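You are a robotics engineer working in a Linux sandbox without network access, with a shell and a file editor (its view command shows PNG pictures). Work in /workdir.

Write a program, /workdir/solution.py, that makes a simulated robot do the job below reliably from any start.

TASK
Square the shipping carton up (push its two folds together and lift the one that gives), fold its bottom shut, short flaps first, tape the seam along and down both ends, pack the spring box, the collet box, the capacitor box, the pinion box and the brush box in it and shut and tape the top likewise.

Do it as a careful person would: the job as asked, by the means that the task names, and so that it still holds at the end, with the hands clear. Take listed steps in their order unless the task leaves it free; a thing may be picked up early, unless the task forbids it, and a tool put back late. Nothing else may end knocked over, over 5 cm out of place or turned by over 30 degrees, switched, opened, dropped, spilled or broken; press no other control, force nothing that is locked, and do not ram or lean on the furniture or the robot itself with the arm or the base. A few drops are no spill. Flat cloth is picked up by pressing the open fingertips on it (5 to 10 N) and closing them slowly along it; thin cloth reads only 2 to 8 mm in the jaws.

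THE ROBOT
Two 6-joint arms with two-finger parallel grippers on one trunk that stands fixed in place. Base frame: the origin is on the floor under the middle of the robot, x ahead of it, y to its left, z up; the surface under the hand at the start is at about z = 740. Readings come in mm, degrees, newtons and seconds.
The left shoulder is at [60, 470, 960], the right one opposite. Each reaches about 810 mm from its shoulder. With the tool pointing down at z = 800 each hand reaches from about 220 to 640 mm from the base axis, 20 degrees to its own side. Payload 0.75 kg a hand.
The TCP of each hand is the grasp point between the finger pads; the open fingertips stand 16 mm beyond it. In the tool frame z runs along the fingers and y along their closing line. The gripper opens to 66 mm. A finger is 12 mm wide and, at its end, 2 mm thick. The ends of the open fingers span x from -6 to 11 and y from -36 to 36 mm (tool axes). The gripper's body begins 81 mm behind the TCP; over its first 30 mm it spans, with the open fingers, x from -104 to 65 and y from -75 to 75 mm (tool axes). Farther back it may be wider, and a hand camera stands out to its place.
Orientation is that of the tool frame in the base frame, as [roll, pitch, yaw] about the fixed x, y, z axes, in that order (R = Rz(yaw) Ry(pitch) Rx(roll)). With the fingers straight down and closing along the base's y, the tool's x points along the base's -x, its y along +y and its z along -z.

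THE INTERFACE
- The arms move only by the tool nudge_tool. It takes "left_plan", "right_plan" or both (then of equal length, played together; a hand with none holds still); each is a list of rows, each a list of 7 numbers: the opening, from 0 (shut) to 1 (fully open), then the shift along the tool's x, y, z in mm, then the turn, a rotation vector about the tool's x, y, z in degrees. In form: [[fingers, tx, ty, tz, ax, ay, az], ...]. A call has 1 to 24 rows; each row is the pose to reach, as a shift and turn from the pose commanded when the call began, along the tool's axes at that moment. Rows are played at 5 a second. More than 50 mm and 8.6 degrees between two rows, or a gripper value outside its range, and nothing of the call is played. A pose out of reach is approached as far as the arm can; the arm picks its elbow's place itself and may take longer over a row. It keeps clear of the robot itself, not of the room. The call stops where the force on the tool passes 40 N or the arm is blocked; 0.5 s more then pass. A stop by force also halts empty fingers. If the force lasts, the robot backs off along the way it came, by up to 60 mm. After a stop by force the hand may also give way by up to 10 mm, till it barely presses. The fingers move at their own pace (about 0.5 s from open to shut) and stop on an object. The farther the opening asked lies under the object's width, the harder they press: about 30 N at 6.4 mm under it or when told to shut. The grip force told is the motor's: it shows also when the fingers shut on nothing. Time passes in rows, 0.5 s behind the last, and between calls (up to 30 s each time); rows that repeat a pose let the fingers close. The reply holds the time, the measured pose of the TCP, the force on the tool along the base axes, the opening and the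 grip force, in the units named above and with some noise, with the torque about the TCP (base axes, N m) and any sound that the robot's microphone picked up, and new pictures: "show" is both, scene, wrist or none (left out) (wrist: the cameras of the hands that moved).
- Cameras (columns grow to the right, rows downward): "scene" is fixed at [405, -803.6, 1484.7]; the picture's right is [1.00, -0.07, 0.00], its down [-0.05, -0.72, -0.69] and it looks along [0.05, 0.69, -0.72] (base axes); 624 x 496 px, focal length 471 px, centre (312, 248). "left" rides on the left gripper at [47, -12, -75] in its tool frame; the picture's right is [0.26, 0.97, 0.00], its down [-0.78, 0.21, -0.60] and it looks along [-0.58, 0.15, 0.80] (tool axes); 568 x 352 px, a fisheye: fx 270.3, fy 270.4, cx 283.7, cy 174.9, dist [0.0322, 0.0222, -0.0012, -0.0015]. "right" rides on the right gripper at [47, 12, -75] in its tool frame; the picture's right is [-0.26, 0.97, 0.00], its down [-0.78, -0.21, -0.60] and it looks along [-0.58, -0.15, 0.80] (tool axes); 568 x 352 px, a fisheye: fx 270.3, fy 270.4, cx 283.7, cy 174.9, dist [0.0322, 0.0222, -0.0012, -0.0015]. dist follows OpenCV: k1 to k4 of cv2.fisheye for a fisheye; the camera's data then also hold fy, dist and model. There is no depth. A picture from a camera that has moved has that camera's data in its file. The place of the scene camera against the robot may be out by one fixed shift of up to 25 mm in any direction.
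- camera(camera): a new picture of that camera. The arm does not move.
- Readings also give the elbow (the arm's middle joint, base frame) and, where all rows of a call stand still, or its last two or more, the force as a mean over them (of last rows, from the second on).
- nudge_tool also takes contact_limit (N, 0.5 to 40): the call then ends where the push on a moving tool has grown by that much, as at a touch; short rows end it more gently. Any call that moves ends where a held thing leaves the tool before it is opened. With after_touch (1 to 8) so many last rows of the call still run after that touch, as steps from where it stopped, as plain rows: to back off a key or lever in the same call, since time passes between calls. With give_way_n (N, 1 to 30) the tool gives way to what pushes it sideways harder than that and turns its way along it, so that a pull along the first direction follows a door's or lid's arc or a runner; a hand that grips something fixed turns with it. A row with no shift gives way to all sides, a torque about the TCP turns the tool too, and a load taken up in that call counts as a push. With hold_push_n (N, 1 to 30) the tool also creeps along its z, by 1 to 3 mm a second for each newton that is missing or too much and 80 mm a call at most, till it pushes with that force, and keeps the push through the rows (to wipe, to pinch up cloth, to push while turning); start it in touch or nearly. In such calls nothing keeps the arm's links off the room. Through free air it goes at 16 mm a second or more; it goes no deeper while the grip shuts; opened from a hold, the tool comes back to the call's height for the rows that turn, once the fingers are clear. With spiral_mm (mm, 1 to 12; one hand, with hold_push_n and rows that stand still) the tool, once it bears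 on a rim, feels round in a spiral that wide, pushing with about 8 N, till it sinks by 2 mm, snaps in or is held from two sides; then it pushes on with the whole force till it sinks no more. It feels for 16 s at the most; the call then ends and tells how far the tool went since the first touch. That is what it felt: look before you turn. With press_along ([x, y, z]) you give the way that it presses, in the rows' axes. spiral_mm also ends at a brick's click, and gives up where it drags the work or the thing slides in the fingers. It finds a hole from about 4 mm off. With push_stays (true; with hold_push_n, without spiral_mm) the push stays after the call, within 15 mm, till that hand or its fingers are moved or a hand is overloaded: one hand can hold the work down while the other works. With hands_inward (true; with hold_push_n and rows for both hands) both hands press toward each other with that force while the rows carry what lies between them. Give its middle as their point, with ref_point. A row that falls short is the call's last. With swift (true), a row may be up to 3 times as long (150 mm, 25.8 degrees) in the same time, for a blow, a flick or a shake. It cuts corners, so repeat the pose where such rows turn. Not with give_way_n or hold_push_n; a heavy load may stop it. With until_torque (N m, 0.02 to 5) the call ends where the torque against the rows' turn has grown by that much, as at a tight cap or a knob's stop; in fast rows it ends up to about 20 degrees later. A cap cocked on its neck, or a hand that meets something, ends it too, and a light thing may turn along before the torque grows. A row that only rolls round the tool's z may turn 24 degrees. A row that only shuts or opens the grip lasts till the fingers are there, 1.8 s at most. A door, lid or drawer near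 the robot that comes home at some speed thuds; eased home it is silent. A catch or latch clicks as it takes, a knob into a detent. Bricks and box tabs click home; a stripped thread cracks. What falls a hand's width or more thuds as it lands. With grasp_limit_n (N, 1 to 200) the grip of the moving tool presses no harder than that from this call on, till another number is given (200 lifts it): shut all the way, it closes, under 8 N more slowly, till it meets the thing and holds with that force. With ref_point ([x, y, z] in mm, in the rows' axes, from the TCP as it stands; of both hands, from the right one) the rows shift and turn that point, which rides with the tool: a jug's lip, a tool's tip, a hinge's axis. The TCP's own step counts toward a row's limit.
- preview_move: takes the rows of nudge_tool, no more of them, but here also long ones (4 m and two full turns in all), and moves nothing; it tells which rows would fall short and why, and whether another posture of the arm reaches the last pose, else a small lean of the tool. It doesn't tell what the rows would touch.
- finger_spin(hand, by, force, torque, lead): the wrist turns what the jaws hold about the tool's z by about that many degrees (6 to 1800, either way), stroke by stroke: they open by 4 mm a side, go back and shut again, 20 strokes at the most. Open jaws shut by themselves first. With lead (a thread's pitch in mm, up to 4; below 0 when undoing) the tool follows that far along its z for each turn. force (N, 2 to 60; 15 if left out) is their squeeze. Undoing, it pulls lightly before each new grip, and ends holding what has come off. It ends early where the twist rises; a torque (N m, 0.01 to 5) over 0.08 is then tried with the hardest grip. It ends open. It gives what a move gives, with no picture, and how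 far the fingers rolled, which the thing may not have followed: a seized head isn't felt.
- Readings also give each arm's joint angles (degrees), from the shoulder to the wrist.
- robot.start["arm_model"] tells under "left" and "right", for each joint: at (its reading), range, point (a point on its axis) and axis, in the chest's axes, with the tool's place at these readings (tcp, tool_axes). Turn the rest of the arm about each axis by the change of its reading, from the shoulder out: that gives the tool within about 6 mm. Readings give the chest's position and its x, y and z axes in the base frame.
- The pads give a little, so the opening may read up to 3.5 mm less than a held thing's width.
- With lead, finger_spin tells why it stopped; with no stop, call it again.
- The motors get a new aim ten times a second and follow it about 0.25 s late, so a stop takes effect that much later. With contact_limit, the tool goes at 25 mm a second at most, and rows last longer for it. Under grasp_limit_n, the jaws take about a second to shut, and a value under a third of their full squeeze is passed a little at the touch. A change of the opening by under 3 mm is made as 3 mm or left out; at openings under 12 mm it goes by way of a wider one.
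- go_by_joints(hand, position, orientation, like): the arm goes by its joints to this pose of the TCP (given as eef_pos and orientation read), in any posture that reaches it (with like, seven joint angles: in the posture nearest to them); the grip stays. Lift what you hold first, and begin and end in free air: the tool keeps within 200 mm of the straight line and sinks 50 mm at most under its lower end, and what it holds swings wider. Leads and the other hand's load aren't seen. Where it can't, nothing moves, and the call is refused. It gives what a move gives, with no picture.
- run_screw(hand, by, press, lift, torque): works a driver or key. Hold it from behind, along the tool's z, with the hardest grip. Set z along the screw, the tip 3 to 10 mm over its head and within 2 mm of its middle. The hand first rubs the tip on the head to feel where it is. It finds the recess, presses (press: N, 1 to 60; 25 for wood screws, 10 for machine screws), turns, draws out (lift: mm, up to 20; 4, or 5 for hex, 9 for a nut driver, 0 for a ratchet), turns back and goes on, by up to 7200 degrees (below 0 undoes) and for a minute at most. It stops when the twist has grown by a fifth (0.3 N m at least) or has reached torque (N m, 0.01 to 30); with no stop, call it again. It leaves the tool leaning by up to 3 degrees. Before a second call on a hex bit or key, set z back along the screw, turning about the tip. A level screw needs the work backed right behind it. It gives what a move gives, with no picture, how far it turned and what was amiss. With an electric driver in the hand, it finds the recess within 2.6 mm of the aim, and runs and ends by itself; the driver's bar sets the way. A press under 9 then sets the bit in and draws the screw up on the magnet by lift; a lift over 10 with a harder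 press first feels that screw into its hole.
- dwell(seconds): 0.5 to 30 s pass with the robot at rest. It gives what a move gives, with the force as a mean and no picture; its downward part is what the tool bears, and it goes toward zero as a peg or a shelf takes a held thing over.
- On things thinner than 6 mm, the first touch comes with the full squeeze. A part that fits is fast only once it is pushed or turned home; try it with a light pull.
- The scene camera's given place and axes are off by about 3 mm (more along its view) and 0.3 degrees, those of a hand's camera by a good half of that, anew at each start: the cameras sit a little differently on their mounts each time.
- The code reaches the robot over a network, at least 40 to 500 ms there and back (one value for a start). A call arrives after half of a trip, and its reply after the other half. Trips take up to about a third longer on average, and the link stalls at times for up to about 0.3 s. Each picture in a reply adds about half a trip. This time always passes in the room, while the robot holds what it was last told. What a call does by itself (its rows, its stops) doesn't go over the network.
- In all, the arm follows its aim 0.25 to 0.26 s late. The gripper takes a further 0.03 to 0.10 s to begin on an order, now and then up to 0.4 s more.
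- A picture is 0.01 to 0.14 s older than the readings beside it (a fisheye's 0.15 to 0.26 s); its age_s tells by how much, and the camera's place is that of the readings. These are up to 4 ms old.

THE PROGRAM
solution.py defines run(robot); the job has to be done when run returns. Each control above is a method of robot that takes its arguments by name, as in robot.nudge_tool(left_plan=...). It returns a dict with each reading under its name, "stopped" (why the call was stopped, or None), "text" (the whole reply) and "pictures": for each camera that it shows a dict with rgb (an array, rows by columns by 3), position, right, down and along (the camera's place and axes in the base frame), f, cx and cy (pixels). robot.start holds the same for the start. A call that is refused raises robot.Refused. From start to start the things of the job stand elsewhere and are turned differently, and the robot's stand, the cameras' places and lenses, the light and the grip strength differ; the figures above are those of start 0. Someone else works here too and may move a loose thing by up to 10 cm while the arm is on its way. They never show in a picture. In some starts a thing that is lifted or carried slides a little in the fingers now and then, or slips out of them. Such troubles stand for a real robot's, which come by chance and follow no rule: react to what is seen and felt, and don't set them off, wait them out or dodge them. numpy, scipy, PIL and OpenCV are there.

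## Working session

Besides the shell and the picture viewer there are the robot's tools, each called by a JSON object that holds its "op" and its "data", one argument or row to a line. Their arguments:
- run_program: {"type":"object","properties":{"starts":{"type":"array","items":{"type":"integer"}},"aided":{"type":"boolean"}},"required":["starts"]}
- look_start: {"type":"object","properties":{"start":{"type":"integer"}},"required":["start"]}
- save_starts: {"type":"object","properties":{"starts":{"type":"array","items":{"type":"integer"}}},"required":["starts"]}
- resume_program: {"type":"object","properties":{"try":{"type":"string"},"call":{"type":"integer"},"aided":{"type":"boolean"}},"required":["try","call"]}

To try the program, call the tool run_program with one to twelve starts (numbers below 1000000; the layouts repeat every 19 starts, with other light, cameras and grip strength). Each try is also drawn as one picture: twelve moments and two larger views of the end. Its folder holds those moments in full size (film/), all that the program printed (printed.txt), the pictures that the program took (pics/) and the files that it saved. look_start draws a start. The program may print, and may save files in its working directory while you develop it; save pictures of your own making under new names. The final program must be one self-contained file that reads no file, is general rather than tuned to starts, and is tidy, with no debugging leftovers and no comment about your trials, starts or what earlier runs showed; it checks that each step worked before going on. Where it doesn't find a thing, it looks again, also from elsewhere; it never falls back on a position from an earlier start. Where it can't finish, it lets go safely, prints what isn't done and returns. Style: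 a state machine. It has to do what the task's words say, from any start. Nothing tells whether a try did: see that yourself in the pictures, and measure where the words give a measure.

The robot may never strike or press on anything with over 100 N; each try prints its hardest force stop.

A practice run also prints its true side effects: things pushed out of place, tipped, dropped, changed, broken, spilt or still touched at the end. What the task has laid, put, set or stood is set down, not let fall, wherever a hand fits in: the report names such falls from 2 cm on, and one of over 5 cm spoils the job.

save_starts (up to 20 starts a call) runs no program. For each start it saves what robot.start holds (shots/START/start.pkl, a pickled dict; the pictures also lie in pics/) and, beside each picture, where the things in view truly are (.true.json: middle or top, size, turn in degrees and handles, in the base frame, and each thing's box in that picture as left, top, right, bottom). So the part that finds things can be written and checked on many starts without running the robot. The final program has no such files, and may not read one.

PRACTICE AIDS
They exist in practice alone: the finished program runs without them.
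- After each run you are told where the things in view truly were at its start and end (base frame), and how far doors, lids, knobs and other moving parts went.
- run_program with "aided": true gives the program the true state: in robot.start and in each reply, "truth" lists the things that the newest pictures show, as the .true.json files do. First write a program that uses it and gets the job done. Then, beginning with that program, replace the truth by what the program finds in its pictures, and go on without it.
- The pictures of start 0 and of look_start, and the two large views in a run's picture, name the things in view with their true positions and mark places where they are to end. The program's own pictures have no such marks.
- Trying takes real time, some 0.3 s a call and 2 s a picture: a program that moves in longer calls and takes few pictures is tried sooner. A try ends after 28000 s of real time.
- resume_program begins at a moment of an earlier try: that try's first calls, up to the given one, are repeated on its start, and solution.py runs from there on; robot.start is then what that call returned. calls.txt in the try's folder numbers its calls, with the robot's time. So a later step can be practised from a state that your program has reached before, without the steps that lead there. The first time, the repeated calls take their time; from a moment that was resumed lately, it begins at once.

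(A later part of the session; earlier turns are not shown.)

```bash
cd /workdir && cat src/10_geometry.py src/15_things.py src/20_arms.py
```

```text
"""Squares a flat shipping carton, closes and tapes its bottom, packs five boxes and closes and tapes its top.

Lengths are in mm, angles in degrees, forces in N; places are in the base frame unless a name says otherwise.
"""
import itertools
from collections import Counter, namedtuple
from contextlib import suppress

import cv2
import numpy as np
from scipy import ndimage, optimize
from scipy.spatial.transform import Rotation

X, Y, Z = np.eye(3)
NO_PUSH = np.zeros(3)
TABLE = 740.0


class Setback(Exception):
    """A step did not work out."""


class Blocked(Setback):
    """The robot stopped a move."""


class Unreachable(Setback):
    """An arm cannot take a pose."""


# ---------------------------------------------------------------- geometry

def sin(angle):
    return np.sin(np.radians(angle))


def cos(angle):
    return np.cos(np.radians(angle))


def wrap(angle, period=360.0):
    return (angle + period / 2) % period - period / 2


def norm(v):
    return float(np.linalg.norm(v))


def unit(v):
    return np.asarray(v, float) / norm(v)


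def heading(angle):
    return np.array([cos(angle), sin(angle), 0.0])


def azimuth(v):
    return float(np.degrees(np.arctan2(v[1], v[0])))


def turn(axis, angle):
    """The matrix of a turn about a unit axis."""
    x, y, z = axis
    k = np.array([[0, -z, y], [z, 0, -x], [-y, x, 0]])
    return np.eye(3) + sin(angle) * k + (1 - cos(angle)) * k @ k


def from_vector(v):
    return Rotation.from_rotvec(v, degrees=True).as_matrix()


def to_vector(matrix):
    return Rotation.from_matrix(matrix).as_rotvec(degrees=True)


def axes(z, x):
    """The frame with this z axis whose x axis comes nearest to x."""
    z = unit(z)
    x = unit(x - z * (z @ x))
    return np.column_stack([x, np.cross(z, x), z])


class Pose(namedtuple("Pose", "p R")):
    """A place and three axes. The place of a hand is the point between its fingertips."""

    def __add__(self, shift):
        return Pose(self.p + shift, self.R)

    def __sub__(self, shift):
        return Pose(self.p - shift, self.R)

    def __matmul__(self, other):
        return Pose(self.at(other.p), self.R @ other.R)

    def at(self, local):
        return self.p + np.asarray(local, float) @ self.R.T

    def local(self, points):
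        return (np.asarray(points, float) - self.p) @ self.R

    def inverse(self):
        return Pose(-self.p @ self.R, self.R.T)

    def back(self, distance):
        return self - distance * self.R[:, 2]

    def turned(self, axis, angle, about=None):
        about = self.p if about is None else about
        spin = turn(axis, angle)
        return Pose(about + spin @ (self.p - about), spin @ self.R)

    def rolled(self, angle):
        return self.turned(self.R[:, 2], angle)

    def toward(self, other, share):
        return Pose(self.p + share * (other.p - self.p), self.R @ from_vector(share * to_vector(self.R.T @ other.R)))

    def angle_to(self, other):
        return norm(to_vector(self.R.T @ other.R))


Block = namedtuple("Block", "pose half")


def gap(block, points):
    """How far points lie outside a block."""
    outside = np.abs(block.pose.local(points)) - block.half
    return np.linalg.norm(np.maximum(outside, 0), axis=-1) + np.minimum(outside.max(-1), 0)


def upright(place, yaw):
    return Pose(np.asarray(place, float), turn(Z, yaw))


# ---------------------------------------------------------------- the things

class Carton(namedtuple("Carton", "pose shear bends")):
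    """A tube of four walls with a flap at either end of each.

    The pose is that of the tube's middle, with x along the long walls and z toward the flaps that are worked on.
    The shear is the angle from the long walls to the short ones. Walls count from the short one at +x round z;
    the bends are those of their flaps at +z, then at -z, inward from the wall's plane.
    """

    LENGTH, WIDTH, HEIGHT, FLAP, BOARD = 220.0, 150.0, 97.0, 75.0, 4.0
    ON_FLAPS, ON_BOTTOM = 124.0, 50.5
    FAR, LEFT, NEAR, RIGHT = range(4)

    def corner(self, end, side):
        return self.pose.at(end * self.LENGTH / 2 * X + side * self.WIDTH / 2 * heading(self.shear))

    def width(self, wall):
        return self.LENGTH if wall % 2 else self.WIDTH

    def wall(self, wall):
        """The frame in the middle of a wall: y points outward, z as the carton's."""
        outward = heading([self.shear - 90, 90, self.shear + 90, 270][wall])
        middle = (1 if wall < 2 else -1) * (self.WIDTH / 2 * heading(self.shear) if wall % 2 else self.LENGTH / 2 * X)
        return self.pose @ Pose(middle + outward * self.BOARD / 2, axes(Z, np.cross(outward, Z)))

    def flap(self, flap, bend=None):
        """The frame in the middle of a flap's crease: y points outward, z to the free edge."""
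        bend = self.bends[flap] if bend is None else bend
        end = turn(Y, 0 if flap < 4 else 180)
        crease = self.HEIGHT / 2 - (0 if flap % 2 else self.BOARD)
        return self.wall(flap % 4) @ Pose(end @ Z * crease, end @ turn(X, bend))

    def bent(self, flaps, bend):
        return self._replace(bends=tuple(bend if i in flaps else old for i, old in enumerate(self.bends)))

    def moved(self, pose):
        return self._replace(pose=pose)

    def sheared(self, shear):
        """The carton at another shear, with its right wall where it is."""
        other = self._replace(shear=float(shear))
        return other.moved(other.pose + self.wall(self.RIGHT).p - other.wall(self.RIGHT).p)

    @property
    def yaw(self):
        return azimuth(self.pose.R[:, 0])

    @property
    def lid(self):
        """The frame in the middle of the shut flaps' outer face."""
        return self.pose.back(-self.HEIGHT / 2 - self.BOARD / 2)

    @property
    def lying(self):
        return abs(self.pose.R[2, 2]) < 0.5

    @property
    def has_bottom(self):
        return self.bends[5] == 90

    def settled(self):
        """The carton lowered or raised onto the table."""
        lowest = min(block.pose.p[2] - np.abs(block.pose.R[2]) @ block.half for block in self.blocks()[:4 if self.lying else 12])
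        return self.moved(self.pose + (TABLE - lowest) * Z)

    def blocks(self):
        walls = [Block(self.wall(i), np.array([self.width(i), self.BOARD, self.HEIGHT]) / 2) for i in range(4)]
        return walls + [Block(self.flap(i).back(-self.FLAP / 2), np.array([self.width(i % 4) - 6, self.BOARD, self.FLAP]) / 2)
                        for i in range(8)]


class Box(namedtuple("Box", "pose size")):
    """A small box; its z axis is the one that points up."""

    @staticmethod
    def shapes(name):
        """A box on the table: lying flat, on its side and on end."""
        sizes = [np.array(BOXES[name], float)[order] for order in ([0, 1, 2], [0, 2, 1], [1, 2, 0])]
        return [Box(upright([0, 0, TABLE + size[2] / 2], 0), size) for size in sizes]

    def moved(self, pose):
        return self._replace(pose=pose)

    def blocks(self):
        return [Block(self.pose, self.size / 2)]

    def grip(self, quarter, lean, skew=0):
        """A hand's pose in the box's frame; the wrist leans away from the camera's side."""
        place = np.array([-min(max(lean - 5, 0), 10) * (quarter % 2 == 0), 0, self.size[2] / 2 - 13])
        return upright(np.zeros(3), 90 * quarter + skew) @ Pose(place, axes(X * sin(lean) - Z * cos(lean), X))


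class Gun(namedtuple("Gun", "pose")):
    """The tape gun, in a frame whose x runs from the handle to the roller and whose z is along the roller."""

    ON_SIDE, WEIGHT = 29.0, 5.0
    ROLLER, ROLLER_RADIUS = np.array([141.5, -50.5, 0]), 12.0
    BALLS = np.array([[42, 8, 0, 58], [130, -45, 0, 32], [-40, -17, 0, 25], [-130, -17, 0, 25]], float)

    def moved(self, pose):
        return self._replace(pose=pose)

    def blocks(self):
        """The coloured parts: the handle, and the roll as eight slices."""
        roll = [Block(self.pose @ upright([37, 11, 2], 22.5 * i), np.array([51.0, 10.1, 24])) for i in range(8)]
        return [Block(self.pose @ upright([-89.5, -15.5, 1], 0), np.array([64.0, 10, 18]))] + roll

    @staticmethod
    def grip(slope):
        """The hand's pose in the gun's frame."""
        return Pose(np.array([-50.0, -17, -10]), axes(X * cos(slope) - Z * sin(slope), X))

    def bulk(self):
        return self.blocks()[:1] + [Block(self.pose @ upright([60, 0, 0], 0), np.array([94.0, 63, 29]))]


BOXES = {"spring": (60, 40, 26), "collet": (70, 42, 30), "capacitor": (66, 46, 32), "pinion": (50, 50, 36),
         "brush": (56, 36, 24)}


# ---------------------------------------------------------------- the arms

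Goal = namedtuple("Goal", "pose grip push", defaults=(None, NO_PUSH))


class Arm:
    """Kinematics and state of one arm, with a model of its soft, sticky joints.

    Poses and joint angles are the true ones: the robot's readings plus the offsets that calibration has found.
    """

    UPPER, FORE, HAND, TIP, CRANK = 305.94, 300.0, 216.0, 16.0, 11.31
    LOW = np.array([-173, -102, 6, -173, -103, -173.0])
    HIGH = np.array([173, 68, 175, 173, 124, 173.0])
    STRETCH = 601.0
    BENCH = Block(upright([-200, 0, 400], 0), np.array([390.0, 700, 435]))
    TABLE_TOP = Block(upright([600, 0, TABLE - 50], 0), np.array([400.0, 900, 50]))
    STIFFNESS = np.radians([85, 265, 227, 48, 70, 25])
    FRICTION = np.array([0.30, 0.42, 0.45, 0.2, 0.17, 0.33])
    SAG = np.array([0, 0.19, 0.14, 1.4, 0.65, 0])
    FINGER_BALLS = np.array([[0, 30, -12, 12], [0, -30, -12, 12], [0, 35, -55, 26], [0, -35, -55, 26]], float)
    BODY_BALLS = np.array([[0, -56, -110, 21], [0, 56, -110, 21], [0, -28, -110, 24], [0, 28, -110, 24], [51, 0, -100, 17],
                           [-82, 0, -135, 27], [-45, 0, -135, 18], [0, 0, -145, 38], [0, 0, -216, 48]], float)
    HAND_BALLS = np.vstack([FINGER_BALLS, BODY_BALLS])

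    def __init__(self, name, reply):
        self.name = name
        side = 1 if name == "left" else -1
        self.shoulder = np.array([60.0, 470.0 * side, 960.0])
        self.signs = np.array([-side, 1, 1, -side, 1, -side], float)
        self.offsets, self.base = np.zeros(6), np.zeros(3)
        self.read(reply)
        self.grip = 1.0
        self.load, self.contact = None, np.zeros(3)
        self.cargo = np.zeros((0, 4))
        self.rest()

    def read(self, reply):
        tool = Rotation.from_euler("xyz", reply[self.name + "_orientation"], degrees=True).as_matrix()
        self.told = Pose(np.array(reply[self.name + "_eef_pos"], float), tool).back(-self.TIP)
        self.joints = np.delete(np.array(reply[self.name + "_joint angles"], float), 2) + self.offsets
        self.opening = reply[self.name + "_opening"]

    def as_told(self, joints):
        """The pose that the robot takes the hand to have at these true joint angles."""
        return self.forward(joints - self.offsets) - self.base

    @property
    def correction(self):
        """What turns the robot's idea of a pose near the hand into the true one."""
        return self.forward(self.joints) @ self.as_told(self.joints).inverse()

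    @property
    def pose(self):
        return self.correction @ self.told

    def calibrate(self, offsets, base):
        """Adds to the joints' offsets and to the shift of the arm's base."""
        self.offsets, self.joints, self.aim = self.offsets + offsets, self.joints + offsets, self.aim + offsets
        self.base, self.shoulder = self.base + base, self.shoulder + base

    def rest(self):
        """Takes the measured pose for the commanded one, as the robot does after a stop."""
        self.sent, self.aim, self.push = self.told, self.joints.copy(), NO_PUSH
        self.drift, self.trim, self.synced = np.zeros(6), np.zeros(6), False

    @property
    def target(self):
        return self.forward(self.aim)

    def chain(self, joints):
        """The hand's pose, and a point and the direction of every joint's axis."""
        q = joints * self.signs
        waist = turn(Z, q[0])
        elbow = self.shoulder + waist @ turn(Y, q[1] + self.CRANK) @ Z * self.UPPER
        fore = waist @ turn(Y, q[1] + q[2] - 90)
        wrist = elbow + fore[:, 0] * self.FORE
        twisted = fore @ turn(X, q[3])
        bent = twisted @ turn(Y, q[4])
        hand = Pose(wrist + bent[:, 0] * self.HAND, bent @ turn(X, q[5]) @ turn(Y, 90))
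        points = np.array([self.shoulder, self.shoulder, elbow, wrist, wrist, wrist])
        ways = np.array([Z, waist[:, 1], waist[:, 1], fore[:, 0], twisted[:, 1], bent[:, 0]])
        return hand, points, ways * self.signs[:, None]

    def forward(self, joints):
        return self.chain(joints)[0]

    def slack(self, pose):
        """How much farther out the wrist could be; the shoulder's range shortens a low reach."""
        wrist = pose.back(self.HAND).p - self.shoulder
        rise = 90 - self.CRANK - self.HIGH[1] + 0.5 - azimuth([norm(wrist[:2]), wrist[2]])
        return min(self.STRETCH, (self.UPPER + self.FORE) * cos(max(rise, 0))) - norm(wrist)

    def postures(self, pose):
        """Both sets of joint angles that give a pose, whatever the joints' ranges."""
        wrist = pose.back(self.HAND).p - self.shoulder
        span = min(norm(wrist), self.UPPER + self.FORE - 0.5)
        rise = np.degrees(np.arccos((self.UPPER ** 2 + span ** 2 - self.FORE ** 2) / (2 * self.UPPER * span)))
        knee = np.degrees(np.arccos((self.UPPER ** 2 + self.FORE ** 2 - span ** 2) / (2 * self.UPPER * self.FORE)))
        arm = [azimuth(wrist), azimuth([wrist[2], norm(wrist[:2])]) - rise - self.CRANK, 180 - knee + self.CRANK]
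        m = (turn(Z, arm[0]) @ turn(Y, arm[1] + arm[2] - 90)).T @ pose.R @ turn(Y, -90)
        twist, roll = azimuth([-m[2, 0], m[1, 0]]), azimuth([m[0, 2], m[0, 1]])
        bend = np.degrees(np.arccos(np.clip(m[0, 0], -1, 1)))
        return [np.array(arm + wrist_joints) * self.signs
                for wrist_joints in ([twist, bend, roll], [wrap(twist + 180), -bend, wrap(roll + 180)])]

    def margin(self, joints):
        return float(min((joints - self.offsets - self.LOW).min(), (self.HIGH + self.offsets - joints).min()))

    def within_reach(self, pose):
        """The pose, leant toward the shoulder as far as the arm's length demands."""
        axis = np.cross(pose.R[:, 2], pose.p - self.shoulder)
        for lean in range(70):
            leant = pose.turned(unit(axis), lean) if lean else pose
            if self.slack(leant) >= 0:
                return leant
        raise Unreachable(f"the {self.name} arm is too short")

    def solve(self, pose, near=None):
        """Joint angles for a pose: those nearest to `near`, or those with the wrist bent forward."""
        options = self.postures(self.within_reach(pose))
        joints = options[0] if near is None else min(options, key=lambda q: np.abs(q - near).sum())
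        if self.margin(joints) < -12:
            raise Unreachable(f"the {self.name} arm's joints end before {np.round(joints)}")
        return np.clip(joints, self.LOW + self.offsets, self.HIGH + self.offsets)

    def room(self, poses, blocks):
        """How far the hand's body keeps from blocks."""
        centres = np.array([pose.at(self.BODY_BALLS[:, :3]) for pose in poses])
        return min((gap(block, centres) - self.BODY_BALLS[:, 3]).min() for block in blocks)

    def ease(self, poses, blocks=()):
        """How far the arm keeps from its limits and from blocks along a way, and the joint angles to begin with."""
        way = poses[:1]
        for pose in poses[1:]:
            count = int(max(way[-1].angle_to(pose) / 12, norm(pose.p - way[-1].p) / 50)) + 1
            way += [way[-1].toward(pose, (i + 1) / count) for i in range(count)]
        spare = min(10 + min(self.slack(pose) for pose in way) / 3, 2 * self.room(way, [self.BENCH, self.TABLE_TOP, *blocks]))
        options = [self.postures(self.within_reach(pose)) for pose in way]
        results = []
        for first in options[0]:
            joints, worst = first, spare
            for pair in options:
                after = min(pair, key=lambda q: np.abs(q - joints).sum())
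                worst = min(worst, self.margin(after) + 8, abs(after[4]) - 10, (70 - np.abs(after - joints).max()) / 1.5)
                joints = after
            results.append((min(worst, 25) - (first[4] < 0), first))
        return max(results, key=lambda result: result[0])

    def torques(self, joints, place, force):
        """Joint torques (N m) that a force at a place makes."""
        _, points, ways = self.chain(joints)
        return np.einsum("ij,ij->i", np.cross(place - points, force), ways) / 1000

    def command(self, joints, push):
        """The pose to command so that the arm comes to these joint angles and pushes with this force."""
        hand, points, ways = self.chain(joints)
        weights = [((points[2] + points[3]) / 2, 8.8, 3), (hand.back(156).p, 7.8, 6), ((points[1] + points[2]) / 2, 7.8, 2)]
        gravity = sum(self.torques(joints, place, -weight * Z) * (np.arange(6) < count) for place, weight, count in weights)
        effort = self.torques(joints, hand.at(self.contact), push)
        if self.load is not None:
            effort = effort + self.torques(joints, hand.at(self.load[1]), self.load[0] * Z)
        return self.as_told(joints - self.SAG * gravity + effort / self.STIFFNESS + self.FRICTION * self.drift + self.trim)

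    def balls(self, joints, laden=True):
        """Spheres (x, y, z, radius) that enclose the hand, what it holds and the arm."""
        hand, points, _ = self.chain(joints)
        local = np.vstack([self.HAND_BALLS, self.cargo]) if laden else self.HAND_BALLS
        links = np.vstack([np.linspace(points[1], points[2], 5)[2:-1], np.linspace(points[2], points[3], 6)[:-1]])
        return np.vstack([np.column_stack([hand.at(local[:, :3]), local[:, 3]]), np.column_stack([links, np.full(len(links), 48)])])


class Rig:
    """Moves both arms."""

    READY = np.array([5, -25, 105, 0, 85, 0.0])

    def __init__(self, robot):
        self.robot = robot
        self.left, self.right = self.arms = Arm("left", robot.start), Arm("right", robot.start)
        self.obstacles = lambda: []
        self.rips = 0

    def call(self, control, **arguments):
        reply = getattr(self.robot, control)(**arguments)
        if "left_eef_pos" in reply:
            for arm in self.arms:
                arm.read(reply)
        self.rips += sum(line.count("rip") for line in reply["text"].splitlines() if line.startswith("heard"))
        return reply

    def wait(self, seconds):
        self.call("dwell", seconds=seconds)

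    def play(self, tracks, **options):
        """Runs tracks {arm: [(joints, grip, push), ...]} of equal length."""
        rows = {arm: [] for arm in tracks}
        for knots in zip(*tracks.values()):
            steps = {}
            for arm, (joints, grip, push) in zip(tracks, knots):
                arm.drift = np.clip(arm.drift + (joints - arm.aim) / 0.2, -1, 1)
                arm.aim, arm.grip, arm.push = joints, grip, push
                steps[arm] = (rows[arm][-1][0] if rows[arm] else arm.sent), arm.command(joints, push)
            parts = max(int(max(norm(a.back(Arm.TIP).p - b.back(Arm.TIP).p) / 46, a.angle_to(b) / 8.3)) + 1
                        for a, b in steps.values())
            for arm, (a, b) in steps.items():
                rows[arm] += [(a.toward(b, (i + 1) / parts), arm.grip) for i in range(parts)]
        count = len(next(iter(rows.values())))
        chunk = -(-count // -(-count // 24))
        for first in range(0, count, chunk):
            plans = {}
            for arm in tracks:
                origin = arm.sent.back(Arm.TIP)
                part = rows[arm][first:first + chunk]
                plans[arm.name + "_plan"] = [[float(v) for v in (grip, *origin.local(pose.back(Arm.TIP).p),
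                                                                 *to_vector(origin.R.T @ pose.R))] for pose, grip in part]
                arm.sent = part[-1][0]
            reply = self.call("nudge_tool", **plans, **options)
            if reply["stopped"] or "would meet" in reply["text"]:
                for arm in tracks:
                    arm.rest()
                raise Blocked(reply["stopped"] or "the arms would meet")
            if "out of reach" in reply["text"]:
                for arm in tracks:
                    arm.synced = False

    def move(self, ways, step=25.0, sweep=6.0, **options):
        """Takes hands along straight lines through {arm: goal or goals}, `step` mm and `sweep` degrees a row."""
        ways = {arm: [g if isinstance(g, Goal) else Goal(g) for g in (way if isinstance(way, list) else [way])]
                for arm, way in ways.items()}
        legs = max(len(way) for way in ways.values())
        last = {arm: Goal(arm.target, arm.grip, arm.push) for arm in ways}
        tracks = {arm: [] for arm in ways}
        for leg in range(legs):
            goals = {arm: way[min(leg, len(way) - 1)] for arm, way in ways.items()}
            goals = {arm: Goal(arm.within_reach(g.pose), last[arm].grip if g.grip is None else g.grip, g.push)
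                     for arm, g in goals.items()}
            count = max(int(max(norm(g.pose.p - last[arm].pose.p) / step, g.pose.angle_to(last[arm].pose) / sweep,
                                norm(g.push - last[arm].push) / 4)) + 1 for arm, g in goals.items())
            shares = list(np.arange(1, count + 1) / count)
            if leg == legs - 1:
                shares[-1:] = [1 - 0.4 / count, 1 - 0.1 / count, 1]
            for arm, goal in goals.items():
                for share in shares:
                    near = tracks[arm][-1][0] if tracks[arm] else arm.aim
                    joints = arm.solve(last[arm].pose.toward(goal.pose, share), near)
                    if np.abs(joints - near).max() > 100:
                        raise Unreachable(f"the {arm.name} wrist would have to flip")
                    tracks[arm].append((joints, goal.grip, last[arm].push + share * (goal.push - last[arm].push)))
            last = goals
        self.play(tracks, **options)

    def jaws(self, grips, rows=4, **options):
        self.play({arm: [(arm.aim, grip, arm.push)] * rows for arm, grip in grips.items()}, **options)

    def settle(self, arms, tolerance=2.0, rounds=3):
        """Makes up for what the joints' friction has left of the way; for hands in free air."""
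        for _ in range(rounds):
            astray = [arm for arm in arms if norm(arm.pose.p - arm.target.p) > tolerance]
            if not astray:
                return
            for arm in astray:
                levers = np.array([arm.torques(arm.aim, arm.pose.p, force)[:3] for force in np.eye(3)]) * np.radians(1000)
                error = np.r_[np.linalg.solve(levers.T @ levers + 0.3 * np.eye(3), levers.T @ (arm.target.p - arm.pose.p)), 0, 0, 0]
                error[np.abs(error) < 0.05] = 0
                onward = error * arm.drift > 0.5 * np.abs(error)
                arm.trim = np.clip(arm.trim + np.where(onward, error, 0.3 * error), -1.5, 1.5)
                arm.drift = np.where(error != 0, np.sign(error), arm.drift)
            self.play({arm: [(arm.aim, arm.grip, arm.push)] * 2 for arm in astray})

    def sync(self, arm, joints):
        """Goes to nearby joint angles by an absolute order, after which the commanded pose is known again."""
        arm.drift, arm.trim = np.sign(joints - arm.aim), np.zeros(6)
        pose = arm.command(joints, NO_PUSH)
        try:
            reply = self.call("go_by_joints", hand=arm.name, position=pose.back(Arm.TIP).p.tolist(),
                              orientation=Rotation.from_matrix(pose.R).as_euler("xyz", degrees=True).tolist(),
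                              like=np.insert(joints - arm.offsets, 2, 0).tolist())
        except self.robot.Refused:
            return
        if reply["stopped"]:
            arm.rest()
            raise Blocked(reply["stopped"])
        arm.sent, arm.aim, arm.push, arm.synced = pose, joints, NO_PUSH, True

    def clearance(self, arm, joints, blocks):
        """How far the arm keeps from the table, the other arm and each block."""
        balls = arm.balls(joints)
        other = self.arms[arm is self.left]
        theirs = other.balls(other.aim)
        gaps = [balls[:, 2] - TABLE - 45 - balls[:, 3],
                (np.linalg.norm(balls[:, None, :3] - theirs[:, :3], axis=2) - theirs[:, 3]).min(1) - balls[:, 3]]
        gaps += [gap(block, balls[:, :3]) - balls[:, 3] for block in blocks + [arm.BENCH]]
        return np.array([values.min() for values in gaps])

    def route(self, arm, joints):
        """Joint angles to pass on the way to `joints` so as to keep clear of everything."""
        def raised(q, height):
            pose = arm.forward(q) + height * Z
            try:
                return [arm.solve(pose, q)] if height else []
            except Unreachable:
                return []

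        def worst(stops):
            samples = [a + (b - a) * share for a, b in zip(stops, stops[1:])
                       for share in np.linspace(0, 1, int(np.abs(b - a).max() / 6) + 2)]
            return min((self.clearance(arm, q, blocks) - enough).min() for q in samples)

        blocks = self.obstacles()
        enough = np.minimum(np.minimum(self.clearance(arm, arm.aim, blocks), self.clearance(arm, joints, blocks)) - 3, 25)
        best, most = None, -np.inf
        for middle, height in itertools.product(([], [self.READY]), (0, 60, 130, 220)):
            stops = [arm.aim] + raised(arm.aim, height) + middle + raised(joints, height) + [joints]
            room = worst(stops)
            if room > most:
                best, most = stops, room
            if room >= 0:
                break
        return best

    def travel(self, arm, goal, grip=None, near=None, pace=7.0):
        """Takes a hand through free air to a pose or to joint angles."""
        joints = arm.solve(goal, near) if isinstance(goal, Pose) else goal
        stops = self.route(arm, joints)
        arm.trim = np.zeros(6)
        for a, b in zip(stops, stops[1:]):
            if a[4] * b[4] < 0:
                if grip not in (None, arm.grip):
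                    self.jaws({arm: grip})
                self.sync(arm, b)
                continue
            count = int(1.5 * (np.abs(b - a) * [1.8, 1.8, 1.6, 0.8, 1, 0.7]).max() / pace) + 2
            shares = (1 - cos(np.arange(1, count + 1) * 180 / count)) / 2
            self.play({arm: [(a + (b - a) * share, arm.grip if grip is None else grip, NO_PUSH) for share in shares]})
        if not arm.synced or np.abs(arm.joints - joints).max() > 8:
            self.sync(arm, joints)
        if np.abs(arm.joints - joints).max() > 8:
            raise Blocked(f"the {arm.name} arm did not get there")

    def begin(self, arm, ways, grip=None, avoid=(), enough=25):
        """Takes a hand to the start of the easiest of {choice: poses}, earlier ones winning ties; gives the choice."""
        rated = {choice: arm.ease(poses, avoid) for choice, poses in ways.items()}
        choice = max(rated, key=lambda c: min(rated[c][0], enough))
        if rated[choice][0] < -8:
            raise Unreachable(f"the {arm.name} arm finds no way to do that there")
        self.travel(arm, ways[choice][0], grip, near=rated[choice][1])
        return choice
```

```bash
cd /workdir && cat src/30_vision.py
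```

```text
# ---------------------------------------------------------------- pictures

def ramp(value, low, high):
    return np.clip((value - low) / (high - low), 0, 1)


def cast(blocks, origin, rays):
    """For each ray, the distance to the first block that it meets, that block's number and the normal there."""
    turns = np.array([block.pose.R for block in blocks], np.float32)
    starts = np.array([block.pose.local(origin) for block in blocks], np.float32)[:, :, None]
    halves = np.array([block.half for block in blocks], np.float32)[:, :, None]
    inverse = 1 / (turns.transpose(0, 2, 1) @ rays.T.astype(np.float32) + np.float32(1e-9))
    middle, spread = -starts * inverse, halves * np.abs(inverse)
    enter = (middle - spread).max(1)
    enter[(enter > (middle + spread).min(1)) | (enter < 0)] = 1e6
    first, each = enter.argmin(0), np.arange(len(rays))
    return enter[first, each], first, turns[first, :, (middle - spread)[first, :, each].argmax(1)]


class View:
    """A picture, its camera, and the maps of colour that tell the things apart.

    The camera lies off its given pose by a shift and a turn `x`, which are known to within `spread`.
    """

    HUES = {"brush": (6, 0.22), "pinion": (45, 0.33), "spring": (84, 0.24), "collet": (146, 0.1), "capacitor": (232, 0.1),
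            "tape": (62, 0.42)}
    FINGER = np.array([[8, -1, 2], [8, 5, 2], [31, -1, -58], [31, 26, -58], [33, -1, -80], [33, 38, -80]], float)

    def __init__(self, name, picture, correction, arms):
        self.name = name
        given = Pose(np.array(picture["position"], float), axes(picture["along"], np.array(picture["right"], float)))
        self.pose = self.given = correction @ given
        self.x, self.spread = np.zeros(6), np.repeat((0.7, 0.07) if name == "scene" else (1.5, 0.35), 3)
        self.focal = np.array([picture["f"], picture.get("fy", picture["f"])], float)
        self.centre = np.array([picture["cx"], picture["cy"]], float) - 0.5
        self.warp = None if picture.get("dist") is None else np.r_[1, picture["dist"]][::-1]
        rgb = np.asarray(picture["rgb"], np.float32)
        self.size = np.array(rgb.shape[1::-1])
        red, green, blue = np.log(cv2.GaussianBlur(rgb, (0, 0), 0.7) + 12).transpose(2, 0, 1)
        self.light, self.chroma = (red + green + blue) / 3, np.dstack([red - green, green - blue])
        self.clear = self.unhidden(arms)
        self.table, self.tints = np.array([0.18, 0.15]), {}

    def make(self, x):
        return Pose(self.given.p + x[:3], from_vector(x[3:]) @ self.given.R)

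    def adjust(self, x):
        self.x, self.pose = x, self.make(x)

    def project(self, points, pose=None):
        local = (pose or self.pose).local(points)
        if self.warp is None:
            return self.centre + self.focal * local[..., :2] / np.maximum(local[..., 2:], 1)
        radius = np.hypot(local[..., :1], local[..., 1:2]) + 1e-9
        angle = np.arctan2(radius, local[..., 2:])
        return self.centre + self.focal * local[..., :2] / radius * angle * np.polyval(self.warp, np.minimum(angle, 1.5) ** 2)

    def rays(self, pixels):
        flat = (pixels - self.centre) / self.focal
        radius = np.hypot(flat[:, :1], flat[:, 1:]) + 1e-9
        angle = np.arctan(radius)
        for _ in range(0 if self.warp is None else 5):
            angle = radius / np.polyval(self.warp, np.minimum(angle, 1.5) ** 2)
        return np.hstack([flat / radius * np.sin(angle), np.cos(angle)]) @ self.pose.R.T

    def unhidden(self, arms):
        """1 where no part of the robot is in the picture."""
        clear = np.ones(self.size[::-1], np.float32)
        for arm in arms:
            if arm.name == self.name:
                for side in (1, -1):
                    corners = (self.FINGER + Y * arm.opening / 2) * [1, side, 1]
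                    corners = arm.pose.at(np.vstack([corners, corners * [-1, 1, 1]]))
                    points = np.linspace(corners[:, None], corners, 6).reshape(-1, 3)
                    cv2.fillConvexPoly(clear, cv2.convexHull(self.project(points).astype(np.int32)), 0)
                continue
            for *place, radius in arm.balls(arm.joints, laden=False):
                if self.pose.local(place)[2] > radius:
                    pixel = self.project(place)
                    cv2.circle(clear, pixel.astype(int), int(self.focal[0] * (radius + 6) / self.pose.local(place)[2]), 0, -1)
        return clear

    def at(self, image, pixels, beyond=cv2.BORDER_REPLICATE):
        pixels = np.asarray(pixels, np.float32)
        return cv2.remap(image, pixels.reshape(-1, *pixels.shape[-2:]), None, cv2.INTER_LINEAR,
                         borderMode=beyond).reshape(pixels.shape[:-1] + image.shape[2:])

    def shows(self, pixels):
        return self.at(self.clear, pixels, cv2.BORDER_CONSTANT) > 0.99

    def table_chroma(self, covers):
        """The chroma at places on the table that look bare."""
        points = np.array(list(itertools.product(range(380, 620, 10), range(-600, 330, 10), [TABLE])))
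        pixels = self.project(points)
        bare = self.shows(pixels)
        if covers:
            bare &= cast([Block(block.pose, block.half + 15) for block in covers], self.pose.p, self.rays(pixels))[0] > 1e5
        chroma = self.at(self.chroma, pixels)[bare]
        return chroma[(chroma.min(1) > 0.06) & (chroma.max(1) < 0.45)]

    def tint(self, kind):
        """How much each pixel has the colour of a kind of thing: 0 for not at all, 1 or more for plainly."""
        if kind not in self.tints:
            chroma = self.chroma - self.table
            if kind == "carton":
                tint = ramp(chroma @ [-0.5, 1], 0.01, 0.13) * ramp(chroma[..., 0], -0.4, -0.25)
            elif kind == "gun":
                tint = np.maximum(self.tint("brush hue"), self.tint("tape hue"))
            elif kind in BOXES:
                tint = np.maximum(self.tint(kind + " hue"), self.tint("glare"))
            elif kind in ("table", "glare"):
                unlike = np.linalg.norm(chroma, axis=2)
                light = self.light - np.median(self.light[unlike <= max(0.05, unlike.min())])
                tint = ramp(unlike, 0.12, 0.06) * ramp(light, -0.8, -0.5) if kind == "table" else ramp(unlike, 0.07, 0.15) * ramp(light, 0, 0.15)
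            else:
                hue, least = self.HUES[kind.split()[0]]
                a, b = (chroma + [0.17, 0.13]).transpose(2, 0, 1)
                tint = 3 * ramp(np.hypot(a, b), least, least + 0.48) * ramp(np.abs(wrap(np.degrees(np.arctan2(b, a)) - hue)), 26, 16)
                tint = cv2.morphologyEx(tint, cv2.MORPH_CLOSE, np.ones((3, 3)))
            self.tints[kind] = tint.astype(np.float32)
        return self.tints[kind]


# ---------------------------------------------------------------- fitting shapes to pictures

Edges = namedtuple("Edges", "block local pixel normal outline")


def places(blocks, number, local):
    origins, turns = np.array([block.pose.p for block in blocks]), np.array([block.pose.R * block.half for block in blocks])
    return origins[number] + np.einsum("nij,nj->ni", turns[number], local)


def edge_points(blocks, spacing):
    """Points on all edges: the block's number, the place as a share of its half size and the edge's direction."""
    rows = []
    for (number, block), axis in itertools.product(enumerate(blocks), range(3)):
        count = int(2 * block.half[axis] / spacing)
        along = np.outer((2 * np.arange(count) + 1) / max(count, 1) - 1, np.eye(3)[axis])
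        for a, b in itertools.product((1, -1), repeat=2):
            local = along + [(0, a, b), (a, 0, b), (a, b, 0)][axis]
            rows.append(np.column_stack([np.full(count, number), local, np.tile(block.pose.R[:, axis], (count, 1))]))
    rows = np.vstack(rows)
    return rows[:, 0].astype(int), rows[:, 1:4], rows[:, 4:]


def edges_in(view, kind, blocks, covers=(), masked=True):
    """The points where a view should show a thing's outline, with the normal outward, or a carton's inner edges."""
    number, local, direction = edge_points(blocks, 9 if kind == "carton" else 5)
    points = places(blocks, number, local)
    pixel = view.project(points)
    keep = np.flatnonzero(view.shows(pixel) if masked else view.pose.local(points)[:, 2] > 0)
    depth = cast(blocks + list(covers), view.pose.p, view.rays(pixel[keep]))[0]
    keep = keep[depth > np.linalg.norm(points[keep] - view.pose.p, axis=1) - 2]
    tangent = view.project(points[keep] + direction[keep]) - pixel[keep]
    normal = tangent[:, ::-1] * [1, -1] / (np.linalg.norm(tangent, axis=1, keepdims=True) + 1e-9)
    beside = pixel[keep] + np.array([-3.5, -0.7, 0.7, 3.5])[:, None, None] * normal
    depth, _, face = cast(blocks, view.pose.p, view.rays(beside.reshape(-1, 2)))
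    depth, face = depth.reshape(4, len(keep)), face.reshape(4, len(keep), 3)
    hit = depth < 1e5
    outline = (hit[0] == hit[1]) & (hit[2] == hit[3]) & (hit[1] != hit[2])
    inner = hit.all(0) & ((np.abs((face[0] * face[3]).sum(1)) < 0.87) | (np.abs(depth[1] - depth[2]) > 25))
    useful = outline | inner & (kind == "carton")
    normal[hit[3] & outline] *= -1
    return Edges(number[keep][useful], local[keep][useful], pixel[keep][useful], normal[useful], outline[useful])


def contrasts(view, kind, edges, reach):
    """How strongly the picture shows each edge at each whole offset along its normal, from -reach to reach."""
    if not len(edges.block):
        return np.zeros((0, 2 * reach + 1))
    across = np.arange(-reach - 3, reach + 4)[:, None] * edges.normal[:, None]
    along = np.array([-1.5, 0, 1.5])[:, None, None, None] * (edges.normal[:, None, ::-1] * [1, -1])
    pixels = edges.pixel[:, None] + across + along

    def drop(image, weights):
        return ndimage.correlate1d(view.at(image, pixels).mean(0), weights, axis=1)[:, 3:-3]

    outline = drop(view.tint(kind), [0.25, 0.35, 0.4, 0, -0.4, -0.35, -0.25])
    inner = np.tanh(np.abs(drop(view.light, [0.1, 0.35, 0.55, 0, -0.55, -0.35, -0.1])) / 0.25)
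    shown = ndimage.minimum_filter1d(view.shows(pixels[1]), 5, axis=1)[:, 3:-3]
    return np.where(edges.outline[:, None], np.maximum(outline, 0), 0.8 * inner) * shown


def evidence(views, kind, thing, covers=()):
    """For each point on a thing's edges: its block, whether it is on the outline, and whether its view confirms it."""
    blocks = thing.blocks()
    edges = [edges_in(view, kind, blocks, covers) for view in views]
    confirmed = [contrasts(view, kind, found, 2).max(1) > 0.3 for view, found in zip(views, edges)]
    return np.concatenate([e.block for e in edges]), np.concatenate([e.outline for e in edges]), np.concatenate(confirmed)


def support(views, kind, thing, covers=()):
    """The share of a thing's outline that the views confirm. A scrap counts for little, the gun's handle for half."""
    block, outline, confirmed = evidence(views, kind, thing, covers)
    parts = [outline & (block == 0), outline & (block > 0)] if kind == "gun" else [outline]
    return np.mean([confirmed[part].sum() / (part.sum() + 5) for part in parts])


def fit(views, kind, make, spread, reaches, covers=()):
    """Adjusts a thing and the cameras till its edges lie on those in the pictures.

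    `make` builds the thing from numbers that are 0 to within `spread`; edges are sought within `reaches` pixels.
    """
    count = len(spread)
    spread = np.concatenate([spread] + [view.spread for view in views])
    x = np.concatenate([np.zeros(count)] + [view.x for view in views])
    for reach in reaches:
        shapes = [make(x[:count] + step).blocks() for step in np.vstack([np.zeros(count), 0.1 * np.eye(count)])]
        slopes, misses, weights = [], [], []
        for index, view in enumerate(views):
            edges = edges_in(view, kind, shapes[0], covers)
            points = [places(shape, edges.block, edges.local) for shape in shapes]
            moved = [view.project(p) for p in points[1:]]
            moved += [view.project(points[0], view.make(view.x + step)) for step in 0.1 * np.eye(6)]
            slope = np.zeros((len(edges.block), len(x)))
            slope[:, np.r_[:count, count + 6 * index + np.arange(6)]] = ((moved - edges.pixel) * edges.normal).sum(2).T / 0.1
            offsets, seen = np.arange(-reach, reach + 1), contrasts(view, kind, edges, reach)
            best = (np.minimum(seen, 0.8 + 0.2 * seen) * np.exp(-(offsets / reach) ** 2)).argmax(1)
            strength = seen[np.arange(len(best)), best]
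            peak = np.maximum(seen - 0.5 * strength[:, None], 0) * (np.abs(offsets - offsets[best, None]) <= 2)
            slopes.append(slope)
            misses.append(peak @ offsets / (peak.sum(1) + 1e-9))
            weights.append(ramp(strength, 0.15, 0.6) * np.where(edges.outline, 1, 0.5))
        slopes, misses, weights = np.vstack(slopes), np.concatenate(misses), np.concatenate(weights)
        change, scale = np.zeros(len(x)), max(reach / 4, 0.8)
        for tolerance in (2 * scale, scale, scale):
            trusted = slopes.T * weights / (1 + ((misses - slopes @ change) / tolerance) ** 2) / (1.5 * scale) ** 2
            change = np.linalg.solve(trusted @ slopes + np.diag(spread ** -2), trusted @ misses - x / spread ** 2)
        x = x + change
        for view, part in zip(views, x[count:].reshape(-1, 6)):
            view.adjust(part)
    return make(x[:count])


def search(views, kind, thing, radius, turns, count=3):
    """Slides and turns a thing over the table; gives it at the few places where its outline suits the views best."""
    stride = 12 if kind == "carton" else 7
    steps = np.arange(-radius, radius + 1, stride)
    shifts = np.array(list(itertools.product(steps, steps, [0])), float)
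    scores, turned = np.zeros((len(turns), len(shifts))), [thing.moved(thing.pose.turned(Z, angle)) for angle in turns]
    for view in views:
        blur = np.clip(0.6 * stride * view.focal[0] / norm(thing.pose.p - view.pose.p), 1.5, 7)
        tint = cv2.GaussianBlur(np.minimum(view.tint(kind), 1), (0, 0), blur)
        for score, option in zip(scores, turned):
            blocks = option.blocks()
            edges = edges_in(view, kind, blocks, masked=False)
            some = np.flatnonzero(edges.outline)[::edges.outline.sum() // 50 + 1]
            if len(some):
                pixels = view.project(places(blocks, edges.block[some], edges.local[some]) + shifts[:, None])
                inside, outside = (view.at(tint, pixels + side * 1.3 * blur * edges.normal[some]) for side in (-1, 1))
                score += ((inside - outside) * view.shows(pixels)).mean(1)
    found = []
    for _ in range(count):
        angle, place = np.unravel_index(scores.argmax(), scores.shape)
        found.append(turned[angle].moved(turned[angle].pose + shifts[place]))
        scores[np.ix_(np.abs(np.array(turns) - turns[angle]) < 20, np.linalg.norm(shifts - shifts[place], axis=1) < 30)] = -9
    return found


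def spots(views, kind, height):
    """Where patches of a thing's colour lie if they are at that height over the work area, the largest first."""
    found = []
    for view in views:
        _, _, stats, centres = cv2.connectedComponentsWithStats((view.tint(kind + " hue") * view.clear > 0.6).astype(np.uint8))
        rays = view.rays(centres[1:])
        distances = (height - view.pose.p[2]) / np.minimum(rays[:, 2], -0.01)
        found += zip(stats[1:, 4] * (distances / view.focal[0]) ** 2, view.pose.p + distances[:, None] * rays)
    chosen = []
    for area, place in sorted(found, key=lambda spot: -spot[0]):
        if area > 250 and 180 < place[0] < 850 and -850 < place[1] < 550 and all(norm(place - other) > 25 for other in chosen):
            chosen.append(place)
    return chosen


class Eyes:
    """Takes pictures and finds the things in them."""

    SURE, PLAIN, FAINT = 0.9, 0.8, 0.6

    def __init__(self, rig):
        self.rig = rig
        self.arms = {arm.name: arm for arm in rig.arms}
        self.scene_place = np.array(rig.robot.start["pictures"]["scene"]["position"], float)
        self.scene_correction = upright(np.zeros(3), 0)
        self.table = {name: np.array([0.18, 0.15]) for name in ("scene", "left", "right")}

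    def views(self, *names):
        views = []
        for name in names:
            picture = self.rig.call("camera", camera=name)["pictures"][name]
            view = View(name, picture, self.arms[name].correction if name in self.arms else self.scene_correction, self.rig.arms)
            view.table = self.table[name]
            views.append(view)
        return views

    def balance(self, views, covers):
        """Learns the table's colour as one camera shows it; the table is less yellow than a carton on it."""
        chroma = np.vstack([view.table_chroma(covers) for view in views])
        if len(chroma) > 100:
            yellow = chroma @ [-0.5, 1]
            self.table[views[0].name] = np.median(chroma[yellow <= np.percentile(yellow, 80 if covers else 55)], 0)
        for view in views:
            view.table, view.tints = self.table[view.name], {}

    def refine(self, views, kind, guess, covers=(), reaches=(14, 10, 7, 5, 3, 3)):
        """Fits a thing that rests on the table, starting from a guess; gives it and its support."""
        spread, free = [25, 25, 12], []
        if kind == "carton" and guess.shear > 10:
            free = [flap for flap in range(4) if guess.bends[flap] != 90]
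            spread += [0.7 if 90 in guess.bends else 12] + [15] * len(free)

        def make(x):
            thing = guess.moved(guess.pose.turned(Z, x[2]) + [x[0], x[1], 0])
            if len(x) > 3:
                bends = np.array(guess.bends)
                bends[free] += x[4:]
                thing = Carton(thing.pose, guess.shear + x[3], tuple(bends))
                thing = thing.settled() if thing.lying else thing
            return thing

        starts = [view.x for view in views]
        thing = fit(views, kind, make, spread, reaches, covers)
        share = support(views, kind, thing, covers)
        for view, start in zip(views, starts):
            view.adjust(start)
        return thing, share

    def locate(self, views, kind, guess, covers=(), radius=130, turns=range(-40, 41, 10)):
        """Finds a thing at or round the place where it is expected; gives it and its support."""
        best = self.refine(views, kind, guess, covers)
        for option in search(views, kind, guess, radius, turns) if best[1] < self.SURE else []:
            best = max(best, self.refine(views, kind, option, covers), key=lambda result: result[1])
            if best[1] >= self.SURE:
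                break
        return best

    def carton(self, views, guesses, covers):
        """Finds the carton as the guess that suits the views best; gives it and its support."""
        best = max((self.refine(views, "carton", guess, covers) for guess in guesses), key=lambda result: result[1])
        for guess in guesses:
            if best[1] < self.PLAIN:
                best = max(best, self.locate(views, "carton", guess, covers), key=lambda result: result[1])
        return best

    def free_places(self, views, covers):
        """Places for a box: well inside the table's front and left edges, and clear of what is neither table nor known."""
        grid = np.mgrid[150:680:5, -450:600:5, TABLE:TABLE + 1].transpose(3, 1, 2, 0)[0]
        points, covers = grid.reshape(-1, 3), [Block(block.pose, block.half + 6) for block in covers]
        votes, steps, options = np.full(len(points), -0.05), np.arange(-800, 900, 5), []
        for view in views:
            pixels = view.project(points)
            bare = cast(covers, view.pose.p, view.rays(pixels))[0] > 1e5
            votes += (view.at(view.tint("table"), pixels) - 0.5) * view.shows(pixels) * bare
        for yaw in range(-24, 25, 2):
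            outward = (points @ turn(Z, yaw))[:, :2] * [-1, 1]
            totals = np.histogram2d(*outward.T, steps, weights=votes * (points[:, 0] < 600))[0].cumsum(0).cumsum(1)
            corner = steps[1:][list(np.unravel_index(totals.argmax(), totals.shape))]
            options.append((totals.max(), (corner - outward).min(1).reshape(grid.shape[:2])))
        depth = max(options, key=lambda option: option[0])[1]
        unknown = ndimage.binary_opening((votes.reshape(depth.shape) < -0.25) & (depth > 15), np.ones((5, 5)))
        free = (depth > 42) & ~ndimage.binary_dilation(unknown, np.hypot(*np.mgrid[-70:71:5, -70:71:5]) <= 70)
        return grid[::3, ::3][free[::3, ::3] & (grid[::3, ::3, 0] < 600)]

    def tape_is_whole(self, views, carton):
        return True

    def find(self, views, kind, shapes, covers):
        """Finds a box or the gun by its colour, as one of its shapes, the first by preference; gives it and its support."""
        best = None, 0.0
        colour, radius, turns = ("tape", 63, range(-180, 180, 12)) if kind == "gun" else (kind, 21, range(0, 180, 15))
        for shape in shapes:
            free = [place for place in spots(views, colour, shape.pose.p[2]) if all(gap(block, place) > 5 for block in covers)]
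            for place in free[:8]:
                for option in search(views, kind, shape.moved(Pose(place, shape.pose.R)), radius, turns, 2):
                    thing, share = self.refine(views, kind, option, covers, (7, 5, 3, 3))
                    best = max(best, (thing, share - 0.15 * (shape is not shapes[0])), key=lambda result: result[1])
                if best[1] >= self.SURE:
                    return best
            if best[1] >= self.PLAIN:
                break
        return best

    def register(self, view, carton):
        """Finds a hand camera's pose from the carton that it shows."""
        view.spread = np.repeat([15, 4.0], 3)
        for right, down in itertools.product((0, 5, -5), repeat=2):
            view.adjust(np.r_[0, 0, 0, view.given.R @ [right, down, 0]])
            fit([view], "carton", lambda x: carton, [], (32, 28, 20, 14, 10, 7, 5, 3, 3))
            if support([view], "carton", carton) > self.PLAIN:
                return True
        return False

    def calibrate(self, scene, carton, shots):
        """Finds the errors of the scene camera and of the arms from views of the flat carton: {arm: [(joints, view)]}."""
        scene.spread = np.array([0.1, 0.1, 12, 0.15, 0.15, 0.05])
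        guess = carton
        carton = fit([scene], "carton", lambda x: guess.moved(guess.pose.turned(Z, x[2]) + [x[0], x[1], 0]), [25, 25, 12], (7, 5, 3, 3))
        for arm, taken in shots.items():
            self.balance([view for _, view in taken], carton.blocks())
        shots = {arm: [shot for shot in taken if self.register(shot[1], carton)] for arm, taken in shots.items()}
        if min(len(taken) for taken in shots.values()) < 4:
            raise Setback("the hand cameras do not show the carton well")
        spread = np.r_[12, 12, np.tile([1, 0.7, 0.8, 2.5, 2.5, 3, 4, 4, 3], 2)]

        def misses(x):
            rows = [x / spread]
            for (arm, taken), errors in zip(shots.items(), x[2:].reshape(2, 9)):
                for joints, view in taken:
                    camera = (arm.forward(joints + errors[:6]) + errors[6:]) @ arm.forward(joints).inverse() @ view.given
                    error = camera @ view.pose.inverse()
                    rows += [(error.at(carton.pose.p) - carton.pose.p - [x[0], x[1], 0]) / 1.5, to_vector(error.R) / 0.5]
            return np.concatenate(rows)

        x = optimize.least_squares(misses, np.zeros(len(spread)), loss="soft_l1", f_scale=2).x
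        for arm, errors in zip(shots, x[2:].reshape(2, 9)):
            arm.calibrate(errors[:6], errors[6:])
        shift = np.r_[x[:2], 0]
        self.scene_correction = (scene.pose + shift) @ scene.given.inverse() @ self.scene_correction
        return carton.moved(carton.pose + shift)

    def held_gun(self, views, hold, covers):
        """The hand's pose in the frame of the gun that it holds, and the support for it."""
        hand, starts, results = self.arms["right"].pose, [view.x for view in views], []
        for pivot in (0, 14, -14, 28):
            def make(x):
                return Gun(hand @ Pose(x[:3], from_vector(x[3:] + pivot * Y)) @ hold.inverse())

            gun = fit(views, "gun", make, [8, 2, 8, 4, 10, 4], (20, 14, 10, 7, 5, 3, 3), covers)
            results.append((gun.pose.inverse() @ hand, support(views, "gun", gun, covers)))
            for view, start in zip(views, starts):
                view.adjust(start)
            if results[-1][1] > self.PLAIN:
                break
        return max(results, key=lambda result: result[1])
```

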